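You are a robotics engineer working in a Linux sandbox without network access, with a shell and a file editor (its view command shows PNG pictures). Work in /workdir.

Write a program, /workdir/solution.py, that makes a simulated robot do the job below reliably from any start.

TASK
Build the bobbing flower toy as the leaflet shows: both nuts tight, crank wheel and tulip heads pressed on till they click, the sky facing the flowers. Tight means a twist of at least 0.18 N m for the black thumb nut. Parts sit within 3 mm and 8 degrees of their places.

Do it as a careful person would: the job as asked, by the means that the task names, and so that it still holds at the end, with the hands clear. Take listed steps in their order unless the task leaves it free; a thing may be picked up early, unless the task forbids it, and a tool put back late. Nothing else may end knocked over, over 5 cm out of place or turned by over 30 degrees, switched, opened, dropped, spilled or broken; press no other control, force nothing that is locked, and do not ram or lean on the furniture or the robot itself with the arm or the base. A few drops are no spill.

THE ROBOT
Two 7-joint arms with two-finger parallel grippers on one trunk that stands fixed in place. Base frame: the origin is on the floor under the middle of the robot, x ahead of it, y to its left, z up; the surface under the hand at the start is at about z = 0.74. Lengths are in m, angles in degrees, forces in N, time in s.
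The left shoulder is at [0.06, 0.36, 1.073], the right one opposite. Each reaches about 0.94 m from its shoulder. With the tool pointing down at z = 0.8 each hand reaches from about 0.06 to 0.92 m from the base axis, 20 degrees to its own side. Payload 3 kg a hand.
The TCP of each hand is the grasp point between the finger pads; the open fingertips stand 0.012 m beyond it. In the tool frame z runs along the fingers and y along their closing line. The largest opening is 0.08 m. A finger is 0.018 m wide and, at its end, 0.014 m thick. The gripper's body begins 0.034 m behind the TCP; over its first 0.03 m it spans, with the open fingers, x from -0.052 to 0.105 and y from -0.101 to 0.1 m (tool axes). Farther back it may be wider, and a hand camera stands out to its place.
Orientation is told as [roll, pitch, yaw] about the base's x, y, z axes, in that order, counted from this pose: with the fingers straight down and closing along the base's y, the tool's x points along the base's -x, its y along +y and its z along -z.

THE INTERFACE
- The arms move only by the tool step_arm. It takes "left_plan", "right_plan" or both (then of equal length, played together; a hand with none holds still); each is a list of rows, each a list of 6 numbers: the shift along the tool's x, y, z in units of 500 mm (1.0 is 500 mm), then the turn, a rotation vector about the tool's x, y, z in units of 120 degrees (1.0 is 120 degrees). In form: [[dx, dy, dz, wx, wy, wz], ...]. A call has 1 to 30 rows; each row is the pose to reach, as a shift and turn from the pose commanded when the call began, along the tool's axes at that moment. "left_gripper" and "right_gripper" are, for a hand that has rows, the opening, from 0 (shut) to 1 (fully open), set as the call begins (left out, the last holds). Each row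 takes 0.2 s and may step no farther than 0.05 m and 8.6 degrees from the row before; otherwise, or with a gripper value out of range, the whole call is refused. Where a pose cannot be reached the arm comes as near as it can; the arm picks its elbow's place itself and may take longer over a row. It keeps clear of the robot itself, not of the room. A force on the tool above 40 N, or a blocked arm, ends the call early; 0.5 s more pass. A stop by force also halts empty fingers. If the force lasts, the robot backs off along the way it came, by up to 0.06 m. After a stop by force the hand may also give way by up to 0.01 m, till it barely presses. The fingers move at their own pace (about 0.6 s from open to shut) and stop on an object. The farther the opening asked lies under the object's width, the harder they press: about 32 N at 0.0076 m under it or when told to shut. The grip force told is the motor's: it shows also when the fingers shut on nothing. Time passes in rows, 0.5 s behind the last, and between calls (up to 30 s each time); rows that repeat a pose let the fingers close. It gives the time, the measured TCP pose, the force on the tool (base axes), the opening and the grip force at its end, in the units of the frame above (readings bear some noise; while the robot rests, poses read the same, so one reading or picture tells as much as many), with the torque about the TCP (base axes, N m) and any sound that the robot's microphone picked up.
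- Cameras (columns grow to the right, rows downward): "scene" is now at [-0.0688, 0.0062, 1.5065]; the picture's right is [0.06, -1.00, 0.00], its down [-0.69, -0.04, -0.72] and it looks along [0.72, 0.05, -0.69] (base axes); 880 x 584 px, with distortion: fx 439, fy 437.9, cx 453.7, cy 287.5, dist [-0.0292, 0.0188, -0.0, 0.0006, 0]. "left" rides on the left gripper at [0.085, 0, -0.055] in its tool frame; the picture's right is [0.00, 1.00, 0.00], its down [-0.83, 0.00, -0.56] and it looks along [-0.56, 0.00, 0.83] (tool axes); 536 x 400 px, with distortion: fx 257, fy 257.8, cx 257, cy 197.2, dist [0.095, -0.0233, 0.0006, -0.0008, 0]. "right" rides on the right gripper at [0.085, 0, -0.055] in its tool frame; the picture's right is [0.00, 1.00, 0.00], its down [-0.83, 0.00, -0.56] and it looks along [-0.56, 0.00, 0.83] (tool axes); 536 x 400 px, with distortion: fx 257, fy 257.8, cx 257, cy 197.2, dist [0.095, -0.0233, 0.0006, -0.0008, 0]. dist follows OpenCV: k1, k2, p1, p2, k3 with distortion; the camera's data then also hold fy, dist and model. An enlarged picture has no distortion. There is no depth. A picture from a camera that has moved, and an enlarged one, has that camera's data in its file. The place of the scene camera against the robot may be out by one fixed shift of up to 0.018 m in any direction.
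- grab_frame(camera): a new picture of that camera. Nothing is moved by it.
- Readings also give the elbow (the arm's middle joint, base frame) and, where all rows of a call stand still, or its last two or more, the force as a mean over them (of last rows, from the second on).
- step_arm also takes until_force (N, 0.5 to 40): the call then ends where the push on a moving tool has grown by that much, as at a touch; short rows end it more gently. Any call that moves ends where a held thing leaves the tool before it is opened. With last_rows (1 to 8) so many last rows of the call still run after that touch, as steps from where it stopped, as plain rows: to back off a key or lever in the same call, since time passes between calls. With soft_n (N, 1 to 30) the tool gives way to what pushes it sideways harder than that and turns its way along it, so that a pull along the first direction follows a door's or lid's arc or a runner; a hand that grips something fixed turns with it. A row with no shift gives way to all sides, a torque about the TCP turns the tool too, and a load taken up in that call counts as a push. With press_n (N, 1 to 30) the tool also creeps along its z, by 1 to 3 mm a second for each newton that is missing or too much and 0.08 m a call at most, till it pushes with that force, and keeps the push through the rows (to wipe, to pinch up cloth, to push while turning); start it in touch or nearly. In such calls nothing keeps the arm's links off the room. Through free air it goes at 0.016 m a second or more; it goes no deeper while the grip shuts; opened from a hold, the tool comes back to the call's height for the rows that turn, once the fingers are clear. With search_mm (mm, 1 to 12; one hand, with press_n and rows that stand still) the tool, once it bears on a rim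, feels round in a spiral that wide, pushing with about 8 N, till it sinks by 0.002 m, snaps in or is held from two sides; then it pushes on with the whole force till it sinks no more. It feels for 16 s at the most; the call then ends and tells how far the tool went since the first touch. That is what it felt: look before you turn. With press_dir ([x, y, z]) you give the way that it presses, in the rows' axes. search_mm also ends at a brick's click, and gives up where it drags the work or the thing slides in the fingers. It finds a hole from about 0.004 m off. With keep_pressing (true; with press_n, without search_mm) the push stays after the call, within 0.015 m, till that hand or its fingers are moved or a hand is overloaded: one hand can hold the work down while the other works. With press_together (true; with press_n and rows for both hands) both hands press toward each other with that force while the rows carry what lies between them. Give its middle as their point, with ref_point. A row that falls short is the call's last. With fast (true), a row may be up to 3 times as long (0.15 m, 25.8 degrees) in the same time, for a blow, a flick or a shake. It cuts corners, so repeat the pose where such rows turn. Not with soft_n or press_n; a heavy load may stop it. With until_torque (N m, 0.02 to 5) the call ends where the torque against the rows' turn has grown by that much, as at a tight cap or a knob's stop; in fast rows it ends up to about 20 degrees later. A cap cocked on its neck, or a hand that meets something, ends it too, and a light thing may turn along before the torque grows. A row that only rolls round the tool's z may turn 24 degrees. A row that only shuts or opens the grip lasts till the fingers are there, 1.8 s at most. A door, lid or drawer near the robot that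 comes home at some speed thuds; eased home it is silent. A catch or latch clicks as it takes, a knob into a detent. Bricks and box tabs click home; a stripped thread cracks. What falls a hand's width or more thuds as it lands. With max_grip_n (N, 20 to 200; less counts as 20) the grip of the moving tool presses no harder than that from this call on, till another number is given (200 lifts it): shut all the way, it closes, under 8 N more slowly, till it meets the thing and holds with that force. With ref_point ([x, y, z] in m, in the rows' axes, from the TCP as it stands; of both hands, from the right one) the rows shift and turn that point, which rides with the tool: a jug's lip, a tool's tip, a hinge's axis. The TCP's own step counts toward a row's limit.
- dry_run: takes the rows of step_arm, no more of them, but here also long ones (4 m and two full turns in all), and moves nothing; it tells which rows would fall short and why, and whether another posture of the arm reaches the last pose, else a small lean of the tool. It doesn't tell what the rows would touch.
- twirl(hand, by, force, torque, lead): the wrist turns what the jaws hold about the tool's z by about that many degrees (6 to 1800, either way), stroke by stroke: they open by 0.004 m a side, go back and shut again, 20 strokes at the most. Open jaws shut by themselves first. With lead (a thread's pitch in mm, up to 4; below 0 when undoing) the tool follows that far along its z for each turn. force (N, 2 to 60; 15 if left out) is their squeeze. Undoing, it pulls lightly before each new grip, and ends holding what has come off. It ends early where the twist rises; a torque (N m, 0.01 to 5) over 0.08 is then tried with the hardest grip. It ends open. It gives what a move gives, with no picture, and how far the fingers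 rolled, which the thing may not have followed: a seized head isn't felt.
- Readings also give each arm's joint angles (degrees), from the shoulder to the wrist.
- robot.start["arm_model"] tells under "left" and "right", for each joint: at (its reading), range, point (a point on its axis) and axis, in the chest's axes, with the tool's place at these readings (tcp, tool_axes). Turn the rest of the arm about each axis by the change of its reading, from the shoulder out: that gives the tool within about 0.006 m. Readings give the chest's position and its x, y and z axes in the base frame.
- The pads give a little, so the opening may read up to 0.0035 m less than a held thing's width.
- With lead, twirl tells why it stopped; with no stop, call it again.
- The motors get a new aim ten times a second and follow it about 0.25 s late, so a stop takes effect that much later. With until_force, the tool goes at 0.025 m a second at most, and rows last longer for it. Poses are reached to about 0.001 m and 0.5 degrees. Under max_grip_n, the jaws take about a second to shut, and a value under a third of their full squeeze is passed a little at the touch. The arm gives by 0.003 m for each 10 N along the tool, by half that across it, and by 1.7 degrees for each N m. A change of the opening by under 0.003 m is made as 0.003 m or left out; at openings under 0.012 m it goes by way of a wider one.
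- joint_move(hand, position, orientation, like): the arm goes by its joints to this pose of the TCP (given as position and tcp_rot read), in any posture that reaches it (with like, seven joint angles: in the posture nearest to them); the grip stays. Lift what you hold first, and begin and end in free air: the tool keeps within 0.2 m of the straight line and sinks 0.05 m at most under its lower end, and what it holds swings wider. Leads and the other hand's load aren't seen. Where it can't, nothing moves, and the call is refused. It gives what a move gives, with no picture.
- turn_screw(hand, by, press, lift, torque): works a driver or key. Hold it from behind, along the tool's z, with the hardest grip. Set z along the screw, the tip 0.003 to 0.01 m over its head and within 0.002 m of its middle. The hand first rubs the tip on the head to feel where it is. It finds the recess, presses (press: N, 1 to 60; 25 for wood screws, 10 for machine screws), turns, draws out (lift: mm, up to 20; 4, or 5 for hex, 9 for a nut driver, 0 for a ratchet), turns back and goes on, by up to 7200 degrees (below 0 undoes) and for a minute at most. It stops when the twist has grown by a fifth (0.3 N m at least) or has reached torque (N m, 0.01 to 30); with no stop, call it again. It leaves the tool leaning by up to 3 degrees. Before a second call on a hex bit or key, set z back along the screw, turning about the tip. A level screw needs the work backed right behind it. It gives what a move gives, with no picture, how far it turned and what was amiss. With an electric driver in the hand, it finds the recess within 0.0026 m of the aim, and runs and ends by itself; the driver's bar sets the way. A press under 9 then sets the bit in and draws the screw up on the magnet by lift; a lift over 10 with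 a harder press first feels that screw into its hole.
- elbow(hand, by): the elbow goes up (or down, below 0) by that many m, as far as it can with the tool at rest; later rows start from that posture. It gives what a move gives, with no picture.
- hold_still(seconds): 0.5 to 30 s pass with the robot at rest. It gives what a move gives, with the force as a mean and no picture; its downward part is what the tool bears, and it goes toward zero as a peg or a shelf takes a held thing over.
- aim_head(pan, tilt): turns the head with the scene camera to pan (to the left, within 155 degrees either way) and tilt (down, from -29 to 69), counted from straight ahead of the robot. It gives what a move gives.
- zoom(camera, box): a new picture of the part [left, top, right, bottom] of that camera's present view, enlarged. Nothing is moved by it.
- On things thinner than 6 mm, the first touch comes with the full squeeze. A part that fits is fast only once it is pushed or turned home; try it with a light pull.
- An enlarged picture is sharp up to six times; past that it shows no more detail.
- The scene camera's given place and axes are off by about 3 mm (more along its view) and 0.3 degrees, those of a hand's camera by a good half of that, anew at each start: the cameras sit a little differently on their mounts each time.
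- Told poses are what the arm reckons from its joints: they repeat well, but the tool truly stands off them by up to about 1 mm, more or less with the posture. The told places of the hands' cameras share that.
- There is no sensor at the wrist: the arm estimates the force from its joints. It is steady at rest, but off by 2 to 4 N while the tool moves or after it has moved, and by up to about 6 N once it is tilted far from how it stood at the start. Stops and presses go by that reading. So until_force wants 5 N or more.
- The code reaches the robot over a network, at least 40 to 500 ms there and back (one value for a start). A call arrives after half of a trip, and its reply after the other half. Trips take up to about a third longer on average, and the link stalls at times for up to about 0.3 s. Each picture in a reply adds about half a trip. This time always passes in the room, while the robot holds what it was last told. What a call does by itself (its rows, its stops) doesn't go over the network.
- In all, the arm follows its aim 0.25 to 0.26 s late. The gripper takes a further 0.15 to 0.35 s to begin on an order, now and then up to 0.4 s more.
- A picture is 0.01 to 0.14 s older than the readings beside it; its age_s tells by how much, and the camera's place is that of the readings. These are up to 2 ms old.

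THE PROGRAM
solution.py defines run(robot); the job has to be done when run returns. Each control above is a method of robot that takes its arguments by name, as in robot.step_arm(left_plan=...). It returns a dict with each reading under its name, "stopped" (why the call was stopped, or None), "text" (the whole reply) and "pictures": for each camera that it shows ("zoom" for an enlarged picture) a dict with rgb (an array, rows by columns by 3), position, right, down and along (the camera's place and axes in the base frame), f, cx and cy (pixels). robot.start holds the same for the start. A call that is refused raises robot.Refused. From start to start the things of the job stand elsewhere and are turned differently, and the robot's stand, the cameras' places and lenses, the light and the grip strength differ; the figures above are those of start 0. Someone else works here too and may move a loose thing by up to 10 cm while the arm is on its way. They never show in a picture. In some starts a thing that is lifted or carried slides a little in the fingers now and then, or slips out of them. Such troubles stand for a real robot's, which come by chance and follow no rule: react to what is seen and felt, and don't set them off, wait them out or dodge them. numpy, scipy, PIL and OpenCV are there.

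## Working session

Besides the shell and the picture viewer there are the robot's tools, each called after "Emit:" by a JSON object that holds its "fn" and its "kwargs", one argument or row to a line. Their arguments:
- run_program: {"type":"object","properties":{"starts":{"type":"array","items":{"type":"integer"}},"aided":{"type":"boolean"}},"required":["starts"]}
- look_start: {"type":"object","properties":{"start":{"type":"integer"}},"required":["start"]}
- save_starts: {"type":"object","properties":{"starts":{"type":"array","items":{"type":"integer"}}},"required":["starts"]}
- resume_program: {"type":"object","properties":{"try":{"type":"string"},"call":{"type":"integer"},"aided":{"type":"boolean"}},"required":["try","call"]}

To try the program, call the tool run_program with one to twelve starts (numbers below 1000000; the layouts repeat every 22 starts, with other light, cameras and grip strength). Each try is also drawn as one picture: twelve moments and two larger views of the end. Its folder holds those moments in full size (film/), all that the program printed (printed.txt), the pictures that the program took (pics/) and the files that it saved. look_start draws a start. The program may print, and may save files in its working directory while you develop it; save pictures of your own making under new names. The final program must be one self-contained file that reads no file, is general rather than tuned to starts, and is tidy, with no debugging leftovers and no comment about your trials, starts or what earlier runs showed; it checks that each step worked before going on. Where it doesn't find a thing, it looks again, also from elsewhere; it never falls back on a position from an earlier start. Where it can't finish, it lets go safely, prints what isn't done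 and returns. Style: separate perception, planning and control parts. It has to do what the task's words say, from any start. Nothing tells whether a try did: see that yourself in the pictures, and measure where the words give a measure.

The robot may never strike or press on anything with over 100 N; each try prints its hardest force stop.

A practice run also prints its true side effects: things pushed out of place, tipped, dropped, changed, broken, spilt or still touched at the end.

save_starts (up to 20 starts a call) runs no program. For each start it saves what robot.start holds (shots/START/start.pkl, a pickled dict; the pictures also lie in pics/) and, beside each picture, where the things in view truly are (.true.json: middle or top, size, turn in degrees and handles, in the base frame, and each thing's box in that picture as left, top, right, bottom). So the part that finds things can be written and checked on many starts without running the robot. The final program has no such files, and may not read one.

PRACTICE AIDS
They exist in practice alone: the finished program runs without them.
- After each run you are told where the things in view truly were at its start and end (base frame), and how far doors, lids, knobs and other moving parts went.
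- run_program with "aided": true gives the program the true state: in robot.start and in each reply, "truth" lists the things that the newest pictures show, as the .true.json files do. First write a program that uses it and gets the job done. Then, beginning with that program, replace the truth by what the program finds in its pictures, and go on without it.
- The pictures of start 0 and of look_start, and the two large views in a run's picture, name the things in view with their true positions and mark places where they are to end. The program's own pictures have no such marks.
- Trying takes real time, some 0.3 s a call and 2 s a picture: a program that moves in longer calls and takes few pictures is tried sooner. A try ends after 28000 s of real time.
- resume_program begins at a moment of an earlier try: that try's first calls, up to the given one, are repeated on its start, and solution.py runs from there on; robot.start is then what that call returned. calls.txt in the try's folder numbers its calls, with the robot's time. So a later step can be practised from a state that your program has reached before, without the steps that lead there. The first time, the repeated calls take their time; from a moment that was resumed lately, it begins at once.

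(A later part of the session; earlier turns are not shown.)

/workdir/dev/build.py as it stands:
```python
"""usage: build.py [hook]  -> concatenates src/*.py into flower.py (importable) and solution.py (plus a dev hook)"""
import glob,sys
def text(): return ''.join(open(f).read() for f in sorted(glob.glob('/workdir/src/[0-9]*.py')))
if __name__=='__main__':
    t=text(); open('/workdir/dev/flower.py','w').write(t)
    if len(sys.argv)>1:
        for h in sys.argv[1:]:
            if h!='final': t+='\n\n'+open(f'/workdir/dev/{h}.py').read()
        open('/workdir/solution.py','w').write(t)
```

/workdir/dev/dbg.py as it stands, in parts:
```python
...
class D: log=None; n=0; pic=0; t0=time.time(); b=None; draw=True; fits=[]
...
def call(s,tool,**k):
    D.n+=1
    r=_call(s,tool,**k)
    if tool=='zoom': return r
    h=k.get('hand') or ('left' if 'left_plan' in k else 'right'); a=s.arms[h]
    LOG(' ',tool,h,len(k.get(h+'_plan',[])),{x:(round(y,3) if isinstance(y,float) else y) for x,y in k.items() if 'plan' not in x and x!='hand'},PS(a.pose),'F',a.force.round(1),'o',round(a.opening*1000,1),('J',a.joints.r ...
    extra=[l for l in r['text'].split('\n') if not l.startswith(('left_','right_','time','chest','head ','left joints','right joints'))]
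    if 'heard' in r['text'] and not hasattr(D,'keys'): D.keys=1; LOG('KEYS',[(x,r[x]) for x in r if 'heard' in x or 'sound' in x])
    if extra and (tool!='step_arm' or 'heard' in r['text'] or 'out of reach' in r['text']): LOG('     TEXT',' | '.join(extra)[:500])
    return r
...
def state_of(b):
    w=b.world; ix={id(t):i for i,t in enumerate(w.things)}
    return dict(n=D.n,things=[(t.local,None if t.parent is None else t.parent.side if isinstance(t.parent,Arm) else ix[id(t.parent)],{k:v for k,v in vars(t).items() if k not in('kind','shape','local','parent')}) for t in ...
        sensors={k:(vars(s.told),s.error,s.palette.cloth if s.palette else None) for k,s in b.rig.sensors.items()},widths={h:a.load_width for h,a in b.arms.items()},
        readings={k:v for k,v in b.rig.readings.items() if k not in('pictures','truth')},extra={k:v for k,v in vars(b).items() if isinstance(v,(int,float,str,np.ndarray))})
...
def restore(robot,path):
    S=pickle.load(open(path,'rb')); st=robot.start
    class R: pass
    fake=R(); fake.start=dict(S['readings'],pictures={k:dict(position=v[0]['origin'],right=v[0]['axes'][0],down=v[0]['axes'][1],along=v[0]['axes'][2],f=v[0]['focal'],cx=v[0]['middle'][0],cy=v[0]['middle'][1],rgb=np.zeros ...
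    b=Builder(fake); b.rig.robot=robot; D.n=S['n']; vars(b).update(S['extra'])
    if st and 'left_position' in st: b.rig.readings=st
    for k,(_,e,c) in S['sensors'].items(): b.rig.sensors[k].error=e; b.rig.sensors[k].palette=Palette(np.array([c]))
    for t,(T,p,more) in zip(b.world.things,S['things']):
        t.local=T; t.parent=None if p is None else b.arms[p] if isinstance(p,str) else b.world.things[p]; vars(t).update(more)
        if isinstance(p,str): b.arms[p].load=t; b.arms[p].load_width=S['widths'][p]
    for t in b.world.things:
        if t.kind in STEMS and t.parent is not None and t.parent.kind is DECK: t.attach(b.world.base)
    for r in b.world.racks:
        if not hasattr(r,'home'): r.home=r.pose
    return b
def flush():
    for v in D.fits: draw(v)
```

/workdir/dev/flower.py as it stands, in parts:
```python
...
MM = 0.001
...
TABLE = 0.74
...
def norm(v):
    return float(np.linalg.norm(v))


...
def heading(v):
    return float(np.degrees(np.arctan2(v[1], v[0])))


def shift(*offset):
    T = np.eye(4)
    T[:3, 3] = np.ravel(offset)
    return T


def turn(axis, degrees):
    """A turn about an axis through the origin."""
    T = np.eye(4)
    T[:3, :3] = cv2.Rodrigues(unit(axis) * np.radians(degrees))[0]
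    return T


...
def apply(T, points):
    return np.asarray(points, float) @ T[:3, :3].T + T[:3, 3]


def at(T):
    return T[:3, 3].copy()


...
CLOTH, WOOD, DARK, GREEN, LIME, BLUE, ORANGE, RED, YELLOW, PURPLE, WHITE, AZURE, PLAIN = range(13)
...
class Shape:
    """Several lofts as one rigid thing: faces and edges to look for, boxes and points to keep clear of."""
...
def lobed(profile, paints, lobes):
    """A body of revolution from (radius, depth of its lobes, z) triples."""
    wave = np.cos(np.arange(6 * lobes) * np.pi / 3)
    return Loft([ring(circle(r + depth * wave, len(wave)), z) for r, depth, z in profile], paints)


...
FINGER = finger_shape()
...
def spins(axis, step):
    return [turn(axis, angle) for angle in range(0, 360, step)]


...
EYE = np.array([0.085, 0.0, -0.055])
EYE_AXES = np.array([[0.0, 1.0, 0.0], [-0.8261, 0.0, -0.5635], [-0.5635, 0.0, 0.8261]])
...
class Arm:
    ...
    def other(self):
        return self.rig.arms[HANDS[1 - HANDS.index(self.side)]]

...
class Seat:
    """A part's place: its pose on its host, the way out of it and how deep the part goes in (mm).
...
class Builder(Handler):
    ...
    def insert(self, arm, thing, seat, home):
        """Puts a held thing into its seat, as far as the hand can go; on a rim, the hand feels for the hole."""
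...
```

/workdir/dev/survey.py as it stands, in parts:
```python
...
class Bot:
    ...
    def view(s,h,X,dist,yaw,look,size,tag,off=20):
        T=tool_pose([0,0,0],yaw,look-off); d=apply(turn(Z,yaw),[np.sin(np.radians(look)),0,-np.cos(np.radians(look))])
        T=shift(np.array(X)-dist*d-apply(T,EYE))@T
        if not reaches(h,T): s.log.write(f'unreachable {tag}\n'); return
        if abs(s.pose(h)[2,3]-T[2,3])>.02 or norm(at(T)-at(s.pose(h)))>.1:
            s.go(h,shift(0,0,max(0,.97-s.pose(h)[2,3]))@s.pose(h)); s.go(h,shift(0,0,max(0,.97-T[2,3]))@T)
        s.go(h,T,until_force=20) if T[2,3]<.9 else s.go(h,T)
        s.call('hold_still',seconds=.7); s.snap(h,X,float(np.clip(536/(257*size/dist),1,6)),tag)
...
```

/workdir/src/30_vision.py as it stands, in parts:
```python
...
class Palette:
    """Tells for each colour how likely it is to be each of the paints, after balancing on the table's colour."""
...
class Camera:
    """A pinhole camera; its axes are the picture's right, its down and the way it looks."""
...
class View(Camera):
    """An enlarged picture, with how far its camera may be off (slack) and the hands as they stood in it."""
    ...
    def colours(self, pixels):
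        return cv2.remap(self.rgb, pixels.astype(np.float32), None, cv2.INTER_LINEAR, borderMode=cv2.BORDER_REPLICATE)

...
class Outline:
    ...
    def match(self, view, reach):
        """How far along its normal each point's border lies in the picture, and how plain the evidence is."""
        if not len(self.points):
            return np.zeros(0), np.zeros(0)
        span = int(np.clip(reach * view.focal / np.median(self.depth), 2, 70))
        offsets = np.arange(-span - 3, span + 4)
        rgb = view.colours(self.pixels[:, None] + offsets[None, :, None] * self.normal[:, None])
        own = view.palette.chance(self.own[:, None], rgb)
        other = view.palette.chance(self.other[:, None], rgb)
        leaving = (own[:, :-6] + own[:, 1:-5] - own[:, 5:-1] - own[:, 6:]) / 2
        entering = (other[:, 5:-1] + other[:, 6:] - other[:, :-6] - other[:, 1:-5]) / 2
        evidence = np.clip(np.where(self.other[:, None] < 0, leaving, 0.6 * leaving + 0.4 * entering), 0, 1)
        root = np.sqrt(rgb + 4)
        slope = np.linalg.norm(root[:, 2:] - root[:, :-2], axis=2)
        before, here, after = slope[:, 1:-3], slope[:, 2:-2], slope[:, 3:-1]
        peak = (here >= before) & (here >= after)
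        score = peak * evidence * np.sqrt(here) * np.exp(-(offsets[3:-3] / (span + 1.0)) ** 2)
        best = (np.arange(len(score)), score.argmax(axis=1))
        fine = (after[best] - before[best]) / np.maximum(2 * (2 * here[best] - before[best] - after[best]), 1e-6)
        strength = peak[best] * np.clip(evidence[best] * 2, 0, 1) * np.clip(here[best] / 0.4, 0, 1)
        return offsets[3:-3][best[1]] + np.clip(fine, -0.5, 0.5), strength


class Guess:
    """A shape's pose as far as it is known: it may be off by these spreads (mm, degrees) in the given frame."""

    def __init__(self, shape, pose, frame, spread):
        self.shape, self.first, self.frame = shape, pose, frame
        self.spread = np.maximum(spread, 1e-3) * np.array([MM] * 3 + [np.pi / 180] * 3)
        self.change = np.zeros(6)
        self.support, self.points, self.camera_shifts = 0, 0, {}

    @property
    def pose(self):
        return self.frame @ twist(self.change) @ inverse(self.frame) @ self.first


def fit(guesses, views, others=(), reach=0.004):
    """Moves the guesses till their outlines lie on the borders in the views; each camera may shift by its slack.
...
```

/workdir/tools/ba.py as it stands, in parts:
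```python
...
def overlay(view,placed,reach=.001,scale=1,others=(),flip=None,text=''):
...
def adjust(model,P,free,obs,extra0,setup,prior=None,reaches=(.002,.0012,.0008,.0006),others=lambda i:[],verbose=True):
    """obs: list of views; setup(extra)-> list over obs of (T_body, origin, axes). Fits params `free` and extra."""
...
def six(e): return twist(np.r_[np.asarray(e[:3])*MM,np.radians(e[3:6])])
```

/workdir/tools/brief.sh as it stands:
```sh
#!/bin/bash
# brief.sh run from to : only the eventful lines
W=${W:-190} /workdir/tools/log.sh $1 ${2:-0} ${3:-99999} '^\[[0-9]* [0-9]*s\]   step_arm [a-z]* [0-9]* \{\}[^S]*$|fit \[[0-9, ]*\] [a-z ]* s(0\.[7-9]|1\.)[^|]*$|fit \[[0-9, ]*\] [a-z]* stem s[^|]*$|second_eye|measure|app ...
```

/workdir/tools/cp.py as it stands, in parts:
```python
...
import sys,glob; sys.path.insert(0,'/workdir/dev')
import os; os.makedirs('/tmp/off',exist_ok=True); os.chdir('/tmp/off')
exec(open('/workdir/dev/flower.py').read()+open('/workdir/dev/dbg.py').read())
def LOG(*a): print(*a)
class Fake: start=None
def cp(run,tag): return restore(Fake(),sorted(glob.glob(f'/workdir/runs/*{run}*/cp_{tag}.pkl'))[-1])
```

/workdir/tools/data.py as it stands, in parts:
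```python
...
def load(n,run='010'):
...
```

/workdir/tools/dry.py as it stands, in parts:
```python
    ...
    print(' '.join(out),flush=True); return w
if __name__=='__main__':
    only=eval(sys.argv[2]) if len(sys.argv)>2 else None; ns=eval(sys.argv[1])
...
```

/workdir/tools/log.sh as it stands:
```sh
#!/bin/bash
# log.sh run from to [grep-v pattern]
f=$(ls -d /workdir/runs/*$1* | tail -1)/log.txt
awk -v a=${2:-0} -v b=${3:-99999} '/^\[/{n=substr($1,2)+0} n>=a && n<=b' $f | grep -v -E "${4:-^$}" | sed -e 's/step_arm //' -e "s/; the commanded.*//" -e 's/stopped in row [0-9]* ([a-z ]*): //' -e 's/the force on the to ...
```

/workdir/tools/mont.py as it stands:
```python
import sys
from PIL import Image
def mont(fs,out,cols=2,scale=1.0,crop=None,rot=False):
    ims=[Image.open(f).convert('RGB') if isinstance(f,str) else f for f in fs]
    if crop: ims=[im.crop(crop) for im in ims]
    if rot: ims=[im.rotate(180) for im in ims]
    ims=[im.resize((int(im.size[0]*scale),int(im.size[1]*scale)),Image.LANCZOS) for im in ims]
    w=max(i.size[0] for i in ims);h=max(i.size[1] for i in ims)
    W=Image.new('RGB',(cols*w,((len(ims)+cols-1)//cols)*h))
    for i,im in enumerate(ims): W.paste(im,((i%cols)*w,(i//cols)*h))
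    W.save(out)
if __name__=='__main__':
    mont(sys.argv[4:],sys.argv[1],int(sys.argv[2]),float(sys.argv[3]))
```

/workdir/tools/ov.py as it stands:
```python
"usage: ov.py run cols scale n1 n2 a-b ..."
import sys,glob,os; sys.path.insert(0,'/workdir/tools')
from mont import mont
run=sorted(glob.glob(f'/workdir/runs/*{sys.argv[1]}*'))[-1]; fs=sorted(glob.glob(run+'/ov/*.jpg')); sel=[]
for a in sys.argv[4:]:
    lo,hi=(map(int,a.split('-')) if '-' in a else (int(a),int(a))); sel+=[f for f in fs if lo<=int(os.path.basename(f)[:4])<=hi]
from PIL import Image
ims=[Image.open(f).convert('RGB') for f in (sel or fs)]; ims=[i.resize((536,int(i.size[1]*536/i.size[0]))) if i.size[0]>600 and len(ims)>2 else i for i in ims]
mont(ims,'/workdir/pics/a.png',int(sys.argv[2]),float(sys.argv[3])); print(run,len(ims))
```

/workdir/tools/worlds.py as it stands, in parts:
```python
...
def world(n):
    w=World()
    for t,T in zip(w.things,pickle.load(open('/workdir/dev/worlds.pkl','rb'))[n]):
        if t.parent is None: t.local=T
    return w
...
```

```bash
cd /workdir; tools/brief.sh 036 | grep -v -E 'fit .* grp s[^|]*$|joint_move' | head -100
```

```text
[394] install leaf pair
 pick right [ 742. -136.8 757.5] yaw 91 lean 15>91 open 40 back [ 0. -14. 53.] cost 0.4 in-part [ 0. 0. 17.]
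 place right [727.8 51.9 940.1] yaw 54 lean 15>56 open 40 back [ -8. -12. 53.] cost 0.5 in-part [ 0. -0. 18.] 1.7s
[405] right 1 {right_gripper: 0.0} [ 739.2 -136.8 757.6] yaw 90 lean 15>91 F [-0.5 -0.1 -0.4] o 17.1 
[412] fit [411, 412] leaf pair s0.69 n201 d[-0.6 -0.1 0.7 0.4 -1.1 0.9] {left: [2.4, 2.2, -1.6]}
[412] fit [411, 412] leaf pair s0.38 n195 d[-0.2 -0.1 -0.6 0.1 -2.1 1.5] {left: [0.9, 1.6, -1.0]}
[412] fit [411, 412] leaf pair s0.35 n210 d[ 0.9 -0.2 -1.1 1.5 -3.4 0.7] {left: [0.3, -0.4, 1.7]}
[412] fit [411, 412] leaf pair s0.32 n202 d[ 0.9 -0.4 -1.5 1. 2.8 0.4] {left: [-1.8, -2.4, 0.9]}
[412] fit [411, 412] leaf pair s0.39 n128 d[-1. 0.1 0.6 -1. -2.1 2.9] {left: [1.3, 2.5, -1.8]}
[412] fit [411, 412] leaf pair s0.69 n197 d[ 0.1 0.1 -0.1 0.1 0.1 0.1] | long stem s0.34 n233 d[ 1.2 -2.5 -2. 0.3 1.2 -0. ] {}
[412] !! install the long stem isnt where it was
[412] recover
[413] right 17 {until_force: 15} [ 727.2 49.9 1045.6] yaw 58 lean 16>61 F [ 0.3 -0.1 -0.4] o 17.1 
[413] survey
[418] install leaf pair
 pick held
 place right [728.4 49.8 942.2] yaw 60 lean 15>65 open 39 back [ -6. -13. 53.] cost 0.9 in-part [ 3. -1. 20.] 0.1s
[421] fit [421] leaf pair s0.60 n96 d[1.1 0.4 0.2 0.7 1.4 1.8] {}
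[421] fit [421] leaf pair s0.53 n96 d[ 2.6 0.3 -3.2 0.6 -6.6 2.6] {}
[421] fit [421] leaf pair s0.43 n93 d[ 1.6 -0.8 3.1 1.4 -17. 1.5] {}
[421] fit [421] leaf pair s0.61 n95 d[ 1. 0.4 -1.8 0.8 1.3 1.8] {}
[421] fit [421] leaf pair s0.59 n96 d[ 4.8 0.8 -7.9 1. 10.3 1.1] {}
[425] fit [424, 425] leaf pair s0.80 n191 d[ 0.1 0. -0.1 0.1 0.1 0.1] | long stem s0.29 n207 d[-0.5 -1.2 0.1 0.3 0.3 -0. ] {}
[425] !! install the long stem isnt where it was
[425] recover
[426] right 17 {until_force: 15} [ 730. 50.3 1046.7] yaw 61 lean 16>67 F [ 0. -0.1 -0.5] o 17.1 
[426] survey
[430] install leaf pair
 pick held
 place right [728.3 49.3 942.8] yaw 64 lean 15>72 open 39 back [ -4. -13. 53.] cost 0.8 in-part [ 3. -1. 23.] 0.1s
[437] fit [436, 437] leaf pair s0.84 n189 d[-0. 0. 0. -0.1 -0.1 0. ] | long stem s1.00 n227 d[ 0.2 0.5 -0.6 0.1 0.1 -0. ] {left: [0.6, -0.2, -0.2]}
[440] fit [439, 440] leaf pair s0.84 n211 d[-0.2 0. 0.2 -0.1 -0.1 -0.2] | long stem s0.96 n215 d[-0.1 -0.3 -0.9 0.1 0.1 -0. ] {left: [0.7, 0.0, -0.3]}
[442] right 30 {until_force: 7} [730.1 51.4 948. ] yaw 64 lean 15>74 F [-1.1 -0.1 0.7] o 17.1 
[443] right 7 {until_force: 7} [730.8 51.4 943.2] yaw 63 lean 15>73 F [ 0.9 -0.6 4.8] o 17.1 
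[447] misfit leaf pair out 0.3 beside 0.3 askew 0.4
[448] === checkpoint i12 call 448
[448] install purple tulip
 pick right [ 809.1 -168.7 754.1] yaw -7 lean 0>-175 open 55 back [ 0. 0. 55.] cost 0.0 in-part [ 0. 0. 14.]
 place right [721.4 -0.8 917.6] yaw 38 lean 0>126 open 55 back [ 0. -0. 55.] cost 0.0 in-part [ 0. 0. 14.] 1.0s
[454] right 1 {right_gripper: 0.0} [ 806.2 -169.3 753.7] yaw -7 lean 0>-7 F [0.4 0.2 1.8] o 33.3 
[457] fit [457] purple tulip s0.61 n99 d[-2.1 -0.6 1. 0. 4.8 -0.2] {}
[457] fit [457] purple tulip s0.56 n102 d[-0.1 -0.8 -2. -0.2 7.3 0. ] {}
[457] fit [457] purple tulip s0.53 n172 d[ 4.5 -0.4 -2.9 0.3 -10.2 0.6] {}
[457] fit [457] purple tulip s0.49 n103 d[-2.3 -0.9 2. 0.2 9.6 0.4] {}
[457] fit [457] purple tulip s0.60 n102 d[-0.5 -0.4 -0.6 0.2 0.8 -0.5] {}
[469] right 15 {until_force: 7} [721.3 -1.3 924.3] yaw 38 lean 1>-25 F [-0.7 0. 2.7] o 33.3 STOP touch
[470] right 5 {press_n: 9, , search_mm: 3} [723.3 0. 918.5] yaw 38 lean 1>-17 F [-0.9 -0.2 3.8] o 33.3 STOP it sank and bears again, or is held from two sides
[470] KEYS [(heard, snap)]
[470] click_on right purple tulip
[471] right 8 {press_n: 1, } [723.2 -0.1 920.2] yaw 38 lean 1>-20 F [-0.4 -0.2 0.7] o 33.3 
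[475] misfit purple tulip out -0.1 beside 0.5 askew 1.4
[476] === checkpoint i13 call 476
[476] install red tulip
 pick right [ 777.6 -245.6 757.7] yaw 111 lean 15>111 open 55 back [ 5. -13. 53.] cost 0.0 in-part [ 0. 0. 18.]
 place right [729.3 104.1 938.5] yaw 56 lean 16>50 open 55 back [-10. -12. 53.] cost 0.0 in-part [ 0. 0. 18.] 0.2s
[483] right 1 {right_gripper: 0.0} [ 775.1 -243.5 756.2] yaw 112 lean 15>112 F [-1.7 -0.1 0.7] o 33.3 
[486] fit [486] red tulip s0.65 n153 d[-0.1 -1.1 -0.3 -1. 0.8 1.7] {}
[486] fit [486] red tulip s0.50 n101 d[ 4.7 -1.3 -2.5 -0.5 -13.2 0.6] {}
[486] fit [486] red tulip s0.55 n148 d[ 3.4 -1.1 -2. 0.1 -2.5 -0.2] {}
[486] fit [486] red tulip s0.64 n151 d[ 1.3 -1.1 -1.8 -1.6 3.5 1. ] {}
[486] fit [486] red tulip s0.60 n152 d[-1.6 -1.3 2.5 -0.8 5.1 -0.5] {}
[490] fit [489, 490] red tulip s0.65 n231 d[ 3.9 -0.2 -3.6 0.6 -4. 1. ] {left: [-0.7, -2.1, 1.2]}
[490] fit [489, 490] red tulip s0.63 n174 d[ 2.1 -0. -3.4 -1.5 3.3 -3.7] {left: [0.1, -1.2, -0.4]}
[490] fit [489, 490] red tulip s0.55 n217 d[ 2. 0.1 -1.7 0.1 9.7 -0.2] {left: [-2.2, -0.9, 0.9]}
[490] fit [489, 490] red tulip s0.64 n226 d[ 4.3 -0.5 -3.9 -1.8 -0.8 0.7] {left: [0.3, 0.2, 0.6]}
[490] fit [489, 490] red tulip s0.52 n205 d[ 4.6 -0. -2.4 0.6 -15.8 0.1] {left: [1.6, 0.9, -2.1]}
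[498] right 15 {until_force: 7} [730.9 105.9 944.4] yaw 56 lean 15>47 F [ 0.6 -0.4 1.7] o 33.3 STOP touch
[499] right 5 {press_n: 9, , search_mm: 3} [733. 106.9 939.2] yaw 56 lean 15>47 F [-0.6 -0.4 1. ] o 33.3 STOP it sank and bears again, or is held from two sides
[499] click_on right red tulip
[500] right 8 {press_n: 1, } [733. 106.8 939.1] yaw 56 lean 15>47 F [-0.5 -0.4 1.6] o 33.3 
[504] misfit red tulip out -0.4 beside 0.2 askew 3.2
[505] === checkpoint i14 call 505
[505] install yellow tulip
 pick right [ 811.3 -329.8 757.7] yaw 74 lean 15>74 open 55 back [ -4. -14. 53.] cost 0.0 in-part [ 0. 0. 18.]
 place right [732.3 51. 970.3] yaw 39 lean 13>47 open 55 back [-9. -9. 54.] cost 0.0 in-part [-0. 0. 18.] 0.3s
[510] fit [510] yellow tulip s0.51 n171 d[ 1.3 2.5 -1.1 0. -0. -2.9] {}
[510] fit [510] yellow tulip s0.53 n167 d[-0.5 0.7 -1.1 -0. -0. -2.8] {}
[510] fit [510] yellow tulip s0.50 n161 d[ -0.7 1.3 -1.2 -0. 0. -22.4] {right: [0.0, -0.0, 0.3]}
[510] fit [510] yellow tulip s0.50 n167 d[ 3. 5.4 -1.2 -0. 0. -18.6] {right: [-0.0, -0.0, 0.3]}
[512] right 1 {right_gripper: 0.0} [ 810.6 -329. 756.6] yaw 74 lean 15>74 F [0.1 0.9 0.6] o 32.9 
[515] fit [515] yellow tulip s0.56 n146 d[ 1.9 -0.4 -2.4 -0.8 3.6 -0.2] {}
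[515] fit [515] yellow tulip s0.59 n150 d[ 2.2 -0.5 -2.8 -0.9 -5.5 0. ] {}
[515] fit [515] yellow tulip s0.61 n145 d[-0.2 -0.4 -1.4 -0.5 22.7 -0.5] {}
[515] fit [515] yellow tulip s0.37 n133 d[ 1.2 -0.6 0.1 -1.5 -7. 0.6] {}
[515] fit [515] yellow tulip s0.48 n108 d[-0.2 -0.4 0.1 -0.5 4.8 0.1] {}
[520] fit [519, 520] yellow tulip s0.69 n233 d[ 1.5 -0. -1.4 0.8 0. -0.7] {left: [0.5, 2.4, 2.9]}
[520] fit [519, 520] yellow tulip s0.64 n225 d[ 1.5 0.2 -1. 0.8 3. -2.8] {left: [-1.1, 0.8, 5.1]}
[520] fit [519, 520] yellow tulip s0.66 n243 d[ 1.4 -0. -1.5 -0.8 10.9 0.7] {left: [-0.5, -2.0, 0.2]}
[520] fit [519, 520] yellow tulip s0.59 n184 d[-0.4 -0.1 -0.7 -1.3 -2.7 -0.1] {left: [-0.8, -2.0, 0.3]}
[528] right 15 {until_force: 7} [735.3 52.6 978. ] yaw 38 lean 19>52 F [ 0. -0.7 2. ] o 32.9 STOP touch
[529] right 5 {press_n: 9, , search_mm: 3} [737.5 51.3 976. ] yaw 37 lean 20>51 F [ 0.4 -1.2 8.7] o 32.9 
[529] !! insert the yellow tulip doesnt go in
[529] !! install the yellow tulip doesnt go in
[529] recover
[530] right 9 {until_force: 15} [738.2 51. 991.9] yaw 38 lean 19>52 F [-1.2 0. 0.4] o 32.9 
[530] survey
[535] install yellow tulip
 pick held
 place right [736.9 53.3 969.5] yaw 40 lean 19>54 open 55 back [-10. -15. 52.] cost 0.0 in-part [-3. 1. 16.] 0.1s
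[538] fit [538] yellow tulip s0.65 n153 d[ 0.1 -0.1 0.1 -1.8 1.2 0.6] {}
```

```bash
cd /workdir; python tools/ov.py 036 4 0.6 450-460 486-490 508-520
```

```text
/workdir/runs/036_start0 11
```

View /workdir/pics/a.png

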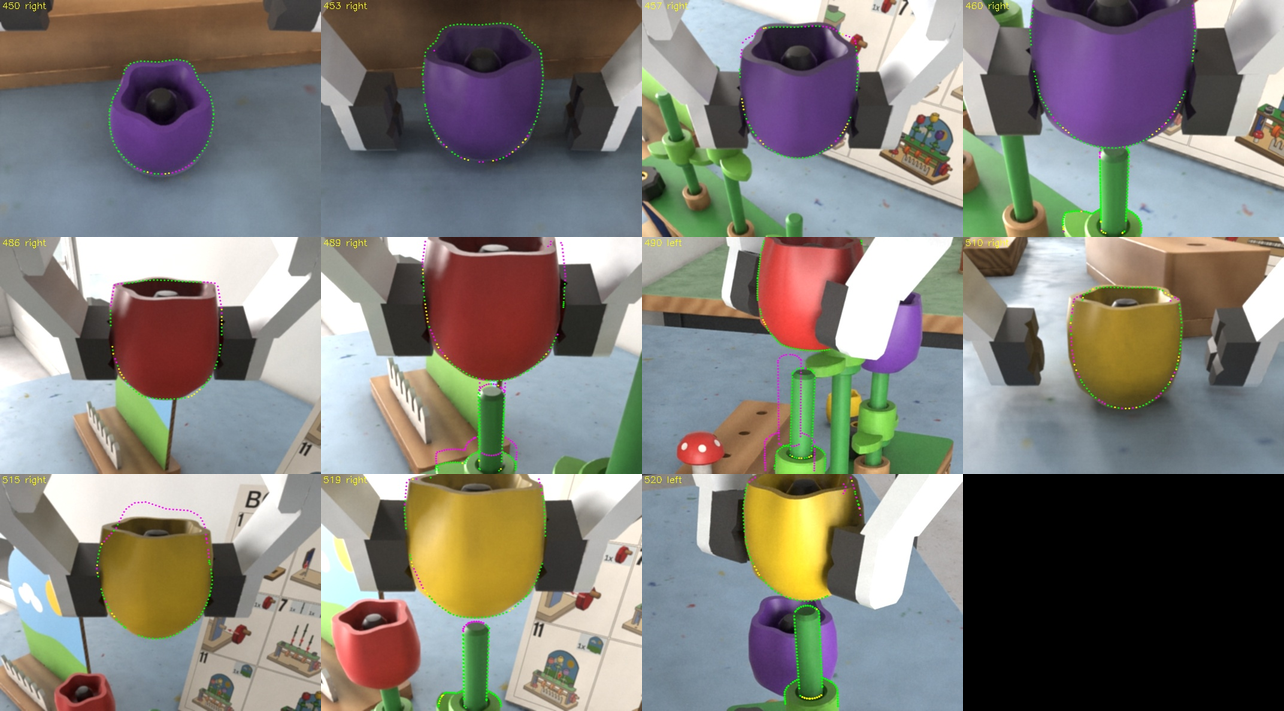

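```bash
cd /workdir; ls runs/036_start0/pics | head -6; ls runs/036_start0/pics | wc -l; cat runs/036_start0/pics/$(ls runs/036_start0/pics | grep json | sed -n 5p) | head -c 700; du -sh runs/036_start0/pics; df -h /workdir | tail -1; grep -n zoom runs/036_start0/calls.txt | tail -3; ls runs/036_start0/pics | tail -3
```

```text
467_zoom.json
467_zoom.png
470_zoom.json
470_zoom.png
474_zoom.json
474_zoom.png
128
{"position": [0.5193, 0.2603, 1.1367], "right": [0.7051, 0.7091, 0.0014], "down": [0.5389, -0.5371, 0.6489], "along": [0.4609, -0.4568, -0.7608], "f": 1560.9, "cx": 258.6, "cy": -380.9, "age_s": 0.03}21M	runs/036_start0/pics
/dev/vda        252G  3.0G   79G   4% /
582:582 1872.8 s zoom
585:585 1881.7 s zoom
586:586 1882.0 s zoom
656_zoom.png
658_zoom.json
658_zoom.png
```

```bash
cd /workdir; python - <<'EOF'
p='dev/dbg.py'; s=open(p).read()
s=s.replace("    if tool=='zoom': return r\n","    if tool=='zoom': D.pic+=1; return r\n")
s+='''
def recorded(name):
    f=getattr(Builder,name)
    def g(s,*a):
        ix={id(t):i for i,t in enumerate(s.world.things)}
        def enc(x): return ('thing',ix[id(x)]) if isinstance(x,Thing) else ('arm',x.side) if isinstance(x,Arm) else ('seat',dict(vars(x),host=ix[id(x.host)])) if isinstance(x,Seat) else ('raw',x)
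        if D.record:
            with open('rec.pkl','ab') as fh: pickle.dump(dict(name=name,n=D.n,pic=D.pic,args=[enc(x) for x in a],state=state_of(s)),fh)
        return f(s,*a)
    setattr(Builder,name,g)
D.record=True
for n in 'measure sight sight_load check look_over'.split():
    if hasattr(Builder,n): recorded(n)
'''
s=s.replace("    S=pickle.load(open(path,'rb')); st=robot.start","    S=pickle.load(open(path,'rb')) if isinstance(path,str) else path; st=robot.start")
open(p,'w').write(s)
EOF
cat > tools/replay.py <<'EOF'
"offline replay of recorded perception steps"
import sys,glob,json,os
os.makedirs('/tmp/off',exist_ok=True); os.chdir('/tmp/off')
exec(open('/workdir/dev/flower.py').read()+open('/workdir/dev/dbg.py').read())
D.record=False; VERB=[True]
def LOG(*a):
    if VERB[0]: print(*a)
def rundir(run): return sorted(glob.glob(f'/workdir/runs/*{run}*'))[-1]
def records(run):
    out=[]
    with open(rundir(run)+'/rec.pkl','rb') as fh:
        while True:
            try: out.append(pickle.load(fh))
            except EOFError: return out
class Fake:
    start=None
    class Refused(Exception): pass
    def __init__(s,run,pic): s.files=sorted(glob.glob(rundir(run)+'/pics/*_zoom.png'),key=lambda f:int(os.path.basename(f).split('_')[0])); s.k=pic
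    def zoom(s,camera,box):
        f=s.files[s.k]; s.k+=1; d=json.load(open(f[:-3]+'json')); d['rgb']=cv2.imread(f)[...,::-1].copy()
        return dict(pictures=dict(zoom=d),text='')
def setup(run,r):
    b=restore(Fake(run,r['pic']),r['state'])
    def dec(k,x):
        if k=='seat': s=Seat.__new__(Seat); vars(s).update(x); s.host=b.world.things[x['host']]; return s
        return b.world.things[x] if k=='thing' else b.arms[x] if k=='arm' else x
    return b,[dec(*x) for x in r['args']]
def replay(run,r):
    b,a=setup(run,r)
    try: res=getattr(b,r['name'])(*a); err=None
    except Mishap as e: err=str(e)
    flush(); D.fits=[]
    return b,a,err
def show(ns,cols=3,scale=.8):
    sys.path.insert(0,'/workdir/tools'); from mont import mont; from PIL import Image
    mont([Image.open(f'/tmp/off/ov/{n:04d}.jpg').convert('RGB') for n in ns if os.path.exists(f'/tmp/off/ov/{n:04d}.jpg')],'/workdir/pics/a.png',cols,scale)
if __name__=='__main__':
    run=sys.argv[1]; R=records(run); lo,hi=int(sys.argv[2]),int(sys.argv[3]); os.system('rm -f /tmp/off/ov/*')
    for r in R:
        if lo<=r['n']<=hi: print('##',r['n'],r['name']); print('   =>',replay(run,r)[2])
    show(range(lo,hi+6),*(map(eval,sys.argv[4:6])))
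EOF
python - <<'EOF'
import cv2,glob,numpy as np
fs=sorted(glob.glob('/workdir/runs/036_start0/pics/*_zoom.png'))
calls=[int(l.split()[0]) for l in open('/workdir/runs/036_start0/calls.txt') if 'zoom' in l and int(l.split()[0])>394]
print(len(fs),len(calls))
m=dict(zip(calls,fs)); 
ims=[cv2.imread(m[k]) for k in (510,486,457,520)]
ims=[cv2.resize(i[::-1,::-1][40:330,110:430],None,fx=1.6,fy=1.6,interpolation=cv2.INTER_CUBIC) for i in ims]
cv2.imwrite('/workdir/pics/a.png',np.vstack([np.hstack(ims[:2]),np.hstack(ims[2:])]))
EOF
```

```text
64 64
```

View /workdir/pics/a.png

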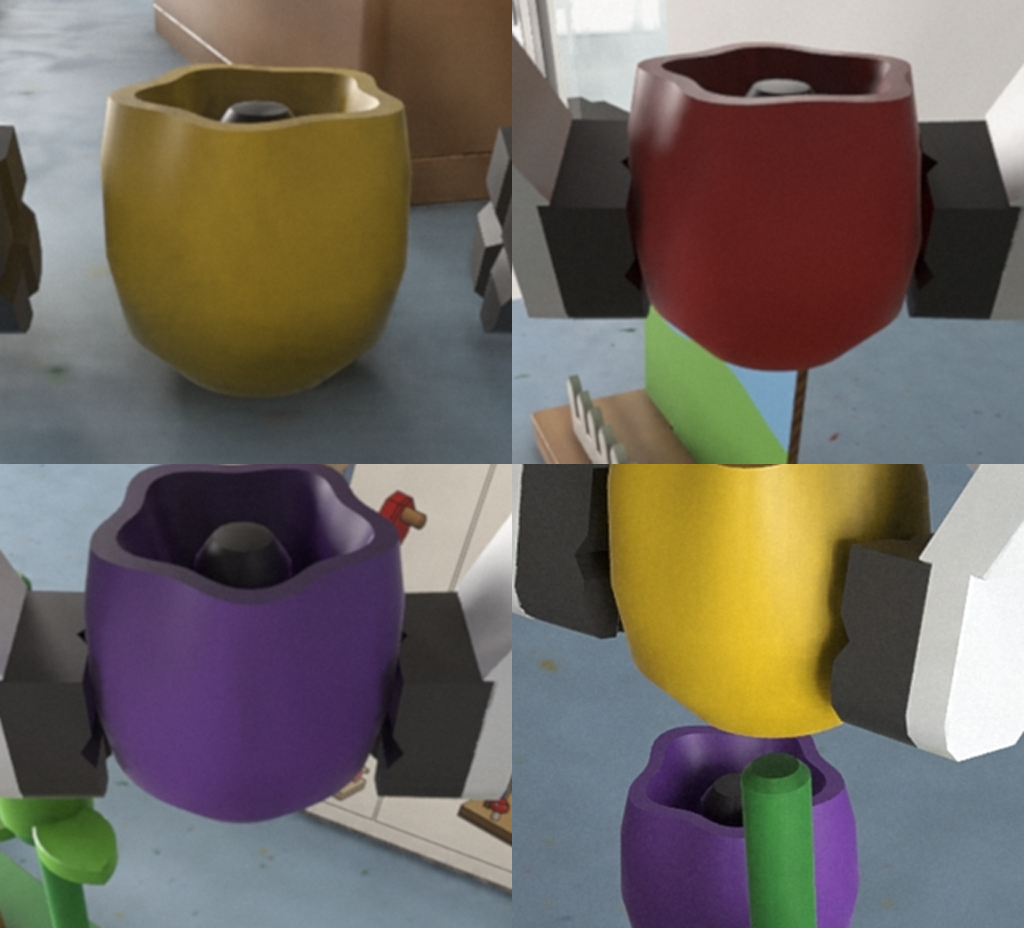

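```bash
cd /workdir; python - <<'EOF'
p='src/30_vision.py'; s=open(p).read()
a=s.index('        span = int(np.clip(reach * view.focal'); b=s.index('class Guess:')
s=s[:a]+'''        grain = np.median(self.depth) / view.focal
        stride = max(1.0, 0.0002 / grain)
        deep, span = int(np.clip(0.0013 / grain / stride, 3, 6)), int(np.clip(reach / grain / stride, 2, 60))
        offsets = np.arange(-span, span + 1)
        probes = stride * np.arange(-span - deep, span + deep + 1)
        rgb = view.colours(self.pixels[:, None] + probes[None, :, None] * self.normal[:, None])

        def beside(values, k):
            return values[:, deep + k:deep + k + len(offsets)]

        def fading(paint, way):
            """How much less of a paint lies that way; glossy things show their paint only some way in."""
            chance = view.palette.chance(paint[:, None], rgb)
            far, near, beyond = ((beside(chance, way * k) + beside(chance, way * (k + 1))) / 2 for k in (-deep, -3, 2))
            return np.maximum(near, 0.7 * far) - beyond

        leaving = fading(self.own, 1)
        evidence = np.clip(np.where(self.other[:, None] < 0, leaving, 0.6 * leaving + 0.4 * fading(self.other, -1)), 0, 1)
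        root = np.sqrt(rgb + 4)
        before, here, after = (np.linalg.norm(beside(root, k + 1) - beside(root, k - 1), axis=2) for k in (-1, 0, 1))
        peak = (here >= before) & (here >= after)
        score = peak * evidence * np.sqrt(here) * np.exp(-(offsets / (span + 1.0)) ** 2)
        best = (np.arange(len(score)), score.argmax(axis=1))
        fine = (after[best] - before[best]) / np.maximum(2 * (2 * here[best] - before[best] - after[best]), 1e-6)
        strength = peak[best] * np.clip(evidence[best] * 2, 0, 1) * np.clip(here[best] / 0.4, 0, 1)
        return stride * (offsets[best[1]] + np.clip(fine, -0.5, 0.5)), strength


'''+s[b:]
open(p,'w').write(s)
EOF
python dev/build.py; cat tools/ba.py | head -70; grep -E "tulip s.*d\[" runs/036_start0/log.txt | grep -E "^\[(450|453|480|482|507|510) " | cut -c1-120; grep -E "^\[(449|452|478|479|481|506|509) .*step_arm" runs/036_start0/log.txt | cut -c1-150
```

```text
import sys; sys.path.insert(0,'/workdir/dev'); sys.path.insert(0,'/workdir/tools')
from flower import *
from scipy.optimize import least_squares
from PIL import Image, ImageDraw
from mont import mont
def overlay(view,placed,reach=.001,scale=1,others=(),flip=None,text=''):
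    im=np.clip(view.rgb,0,255).astype('u1'); im=cv2.resize(im,None,fx=scale,fy=scale,interpolation=cv2.INTER_CUBIC)
    for i,(sh,T) in enumerate(placed):
        o=Outline(view,sh,T,[p for j,p in enumerate(placed) if j!=i]+list(others)+view.hands,250)
        off,st=o.match(view,reach)
        for p,n,d,s in zip(o.pixels,o.normal,off,st):
            c=(0,255,0) if s>.4 and abs(d)<1.5 else (255,255,0) if s>.4 else (255,0,255)
            q=((p+.5)*scale-.5)*16
            cv2.circle(im,(int(q[0]),int(q[1])),14,c,-1,cv2.LINE_AA,4)
    if (view.axes[1]@Z>0 or view.axes[0]@Y>.3) if flip is None else flip: im=im[::-1,::-1]
    im=Image.fromarray(np.ascontiguousarray(im)); ImageDraw.Draw(im).text((3,3),text,fill=(255,255,0))
    return im
def adjust(model,P,free,obs,extra0,setup,prior=None,reaches=(.002,.0012,.0008,.0006),others=lambda i:[],verbose=True):
    """obs: list of views; setup(extra)-> list over obs of (T_body, origin, axes). Fits params `free` and extra."""
    P=dict(P); x=np.r_[[P[k] for k in free],extra0].astype(float); x0=x.copy(); nf=len(free)
    def mk(x): return model(dict(P,**dict(zip(free,x[:nf]))))
    for reach in reaches:
        sh=mk(x); M=[]
        for i,(v,(T,o,ax)) in enumerate(zip(obs,setup(x[nf:]))):
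            v.origin,v.axes=o,ax
            ol=Outline(v,sh,T,others(i)+v.hands,300); d,s=ol.match(v,reach); k=s>.4
            M.append((ol.edge[k],ol.part[k],(ol.pixels+d[:,None]*ol.normal)[k],ol.normal[k]))
        def res(x):
            sh=mk(x); r=[]
            for v,(T,o,ax),(e,t,q,n) in zip(obs,setup(x[nf:]),M):
                v.origin,v.axes=o,ax
                p,z=v.project(apply(T,sh.edges[e,0]+(sh.edges[e,1]-sh.edges[e,0])*t[:,None]))
                r.append(((p-q)*n).sum(1)*z/v.focal*1000/np.hypot(.1,400*z/v.focal))
            r.append((x[:nf]-x0[:nf])/2)
            if prior: r.append(prior(x[nf:]))
            return np.concatenate(r)
        s=least_squares(res,x,loss='cauchy',f_scale=max(1,reach*1500),max_nfev=12,diff_step=None,x_scale=1.0); x=s.x
    r=res(x)
    if verbose: print('n',len(r),'median |r|',np.round(np.median(np.abs(r)),2),{k:round(float(v),2) for k,v in zip(free,x[:nf])})
    return dict(P,**dict(zip(free,x[:nf]))),x[nf:]
def six(e): return twist(np.r_[np.asarray(e[:3])*MM,np.radians(e[3:6])])
[450 105s]     fit [450] purple tulip s0.87 n144 d[-2.8 -0.3  0.   0.  -0.   9.6] {}
[453 107s]     fit [453] purple tulip s0.82 n110 d[-0.4 -0.1 -0.1 -0.   0.  -0.3] {}
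[507 235s]     fit [507] yellow tulip s0.83 n155 d[-1.9 -1.4 -0.3 -0.   0.  -0.3] {}
[510 237s]     fit [510] yellow tulip s0.51 n171 d[ 1.3  2.5 -1.1  0.  -0.  -2.9] {}
[510 237s]     fit [510] yellow tulip s0.53 n167 d[-0.5  0.7 -1.1 -0.  -0.  -2.8] {}
[510 237s]     fit [510] yellow tulip s0.50 n161 d[ -0.7   1.3  -1.2  -0.    0.  -22.4] {'right': [0.0, -0.0, 0.3]}
[510 237s]     fit [510] yellow tulip s0.50 n167 d[  3.    5.4  -1.2  -0.    0.  -18.6] {'right': [-0.0, -0.0, 0.3]}
[449 105s]   step_arm right 25 {'right_gripper': 0.693} [ 809.7 -168.2  808.6] yaw -7 lean 0>-7 F [-0.5  0.2 -0.1] o 54.9 ('J', [16, 62, -3, 61, 3, 58
[452 106s]   step_arm right 7 {'until_force': 8} [ 806.2 -169.3  753.7] yaw -7 lean 0>-7 F [0.4 0.1 1.8] o 54.9   
[479 164s]   step_arm right 1 {} [ 779.8 -257.4  800.5] yaw 112 lean 15>111 F [-1.7 -0.6  0.1] o 55.3   
[506 235s]   step_arm right 28 {'right_gripper': 0.693} [ 807.1 -343.8  811.3] yaw 74 lean 15>75 F [-0.6  1.1 -0.2] o 54.9 ('J', [-12, 54, 15, 78, 4, 
[509 237s]   step_arm right 7 {'until_force': 8} [ 809.  -330.7  757.5] yaw 74 lean 15>73 F [-0.4  0.3  0.3] o 54.9   
```

```bash
cd /workdir; cat > /tmp/tul.py <<'EOF'
import sys,glob,json,pickle; sys.path.insert(0,'/workdir/tools')
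from ba import *
np.set_printoptions(suppress=True,precision=2,linewidth=150)
R='/workdir/runs/036_start0'
fs=sorted(glob.glob(R+'/pics/*_zoom.png')); calls=[int(l.split()[0]) for l in open(R+'/calls.txt') if 'zoom' in l and int(l.split()[0])>394]; m=dict(zip(calls,fs))
S=pickle.load(open(R+'/cp_i12.pkl','rb')); err=S['sensors']['right'][1]; pal=Palette(np.array([S['sensors']['right'][2]]))
def view(n,op):
    d=json.load(open(m[n][:-3]+'json')); d['rgb']=cv2.imread(m[n])[...,::-1]
    ax=np.array([d['right'],d['down'],d['along']]); Rm=(np.linalg.inv(EYE_AXES)@ax).T; u,_,vt=np.linalg.svd(Rm); Rm=u@vt
    T=np.eye(4); T[:3,:3]=Rm; T[:3,3]=d['position']-Rm@EYE
    cam=Camera(apply(T,EYE+err),EYE_AXES@Rm.T,1,(0,0),(1,1))
    return View(d,'right',cam,.0003,[(FINGER,T@F@shift(0,op/2,0)) for F in spins(Z,180)],pal),T
cases=[(450,PURPLE,(.806,-.169),.055),(453,PURPLE,(.806,-.169),.055),(457,PURPLE,14,.0333),(460,PURPLE,14,.0333),(507,YELLOW,(.809,-.331),.055),(510,YELLOW,(.809,-.331),.055),(486,RED,16.5,.0333),(489,RED,16.5,.0333),(515,YELLOW,17,.033),(519,YELLOW,17,.033)]
print([c for c in calls if 476<c<486])
def model(P,paint=RED):
    return Shape(lobed([(0,0,0),(P['r0'],0,0),(P['r1'],P['d1'],P['z1']),(P['r2'],P['d2'],P['z2']),(P['r3'],P['d3'],P['z3']),(P['r4'],P['d4'],P['z4']),(P['r4']-2.2,P['d4'],P['z4']),(9,0,18),(0,0,18)],[paint]*6+[PLAIN]*2,5))
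P=dict(r0=9,r1=14,z1=5,d1=0,r2=16.7,z2=13,d2=.2,r3=16.3,z3=22,d3=.8,r4=13.9,z4=30.9,d4=1.4)
obs=[];T0=[]
for n,paint,w,op in cases:
    v,T=view(n,op); pos=(*w,TABLE) if isinstance(w,tuple) else at(T)-Z*w*MM
    gs=[Guess(model(P,paint),shift(pos)@turn(Z,a),shift(pos)@shift(0,0,.015),(2,2,.5 if isinstance(w,tuple) else 1.5,.7,.7,10)) for a in range(0,72,12)]
    for g in gs: fit([g],[v],reach=.003)
    g=max(gs,key=lambda g:g.support); print(n,[round(g.support,2) for g in gs],g.change[:3]*1000)
    # recolour to red so that one model serves
    v.palette=copy.copy(pal); v.palette.table=pal.table.copy(); v.palette.table[RED]=pal.table[paint]
    obs.append(v); T0.append((shift(pos),turn(Z,heading(g.pose[:3,0])),v.origin.copy(),v.axes,g))
e0=np.concatenate([np.r_[(at(t[4].pose)-at(t[0]))*1000,0,0,0] for t in T0])
sig=np.concatenate([[3,3,.4,.2,.2,10] if isinstance(c[2],tuple) else [.7,.7,1.5,.7,.7,10] for c in cases])
def setup(e): return [(t[0]@six(e[6*i:6*i+6])@t[1],t[2],t[3]) for i,t in enumerate(T0)]
P,e=adjust(model,P,list(P),obs,e0,setup,lambda e:e/sig*3,reaches=(.0015,.001,.0008,.0006))
print(e.reshape(-1,6))
mont([overlay(v,[(model(P),s[0])]) for v,s in zip(obs,setup(e))],'/workdir/pics/a.png',4,.6)
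EOF
python /tmp/tul.py
```

```text
[478, 481]
450 [np.float64(0.55), np.float64(0.99), np.float64(0.98), np.float64(0.98), np.float64(0.98), np.float64(0.8)] [-0.55  0.87  0.45]
453 [np.float64(0.66), np.float64(0.89), np.float64(0.87), np.float64(0.89), np.float64(0.89), np.float64(0.68)] [-0.72  0.99 -0.05]
457 [np.float64(0.63), np.float64(0.62), np.float64(0.67), np.float64(0.53), np.float64(0.53), np.float64(0.68)] [ 0.31 -0.31  0.3 ]
460 [np.float64(0.84), np.float64(0.84), np.float64(0.84), np.float64(0.86), np.float64(0.75), np.float64(0.79)] [-3.06 -2.52  3.24]
507 [np.float64(0.75), np.float64(0.95), np.float64(0.95), np.float64(0.95), np.float64(0.95), np.float64(0.61)] [ 0.03 -0.38  0.06]
510 [np.float64(0.66), np.float64(0.61), np.float64(0.61), np.float64(0.67), np.float64(0.65), np.float64(0.65)] [ 0.33  0.77 -0.77]
486 [np.float64(0.64), np.float64(0.63), np.float64(0.63), np.float64(0.54), np.float64(0.68), np.float64(0.64)] [-0.57 -1.34 -0.11]
489 [np.float64(0.67), np.float64(0.57), np.float64(0.6), np.float64(0.59), np.float64(0.61), np.float64(0.6)] [-2.84 -4.79  2.  ]
515 [np.float64(0.55), np.float64(0.51), np.float64(0.6), np.float64(0.59), np.float64(0.54), np.float64(0.57)] [-1.59 -1.63  0.15]
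519 [np.float64(0.74), np.float64(0.73), np.float64(0.74), np.float64(0.84), np.float64(0.84), np.float64(0.73)] [-4.89 -4.53  2.56]
n 1441 median |r| 0.38 {'r0': 9.48, 'r1': 15.6, 'z1': 6.0, 'd1': 0.07, 'r2': 16.96, 'z2': 12.17, 'd2': 0.22, 'r3': 16.68, 'z3': 21.91, 'd3': 0.32, 'r4': 14.05, 'z4': 29.95, 'd4': 1.5}
[[  1.01   0.62  -0.06   0.    -0.02   0.1 ]
 [  0.16   0.91   0.45   0.    -0.02   0.37]
 [  0.05  -0.48   1.24   0.08   0.11   0.61]
 [ -0.47  -0.76   2.17   2.16  -2.35  -0.47]
 [  0.42   1.17   0.02   0.    -0.01  -0.06]
 [  0.15   0.75  -0.3    0.    -0.01  -1.43]
 [ -0.79  -2.2    0.83   0.16  -0.94   3.47]
 [ -1.58  -2.92   1.21   0.01  -0.08  -1.26]
 [ -3.75  -2.34   1.5   -0.05   4.65 -10.22]
 [ -4.53  -3.13   2.42   2.18   1.52   1.24]]
```

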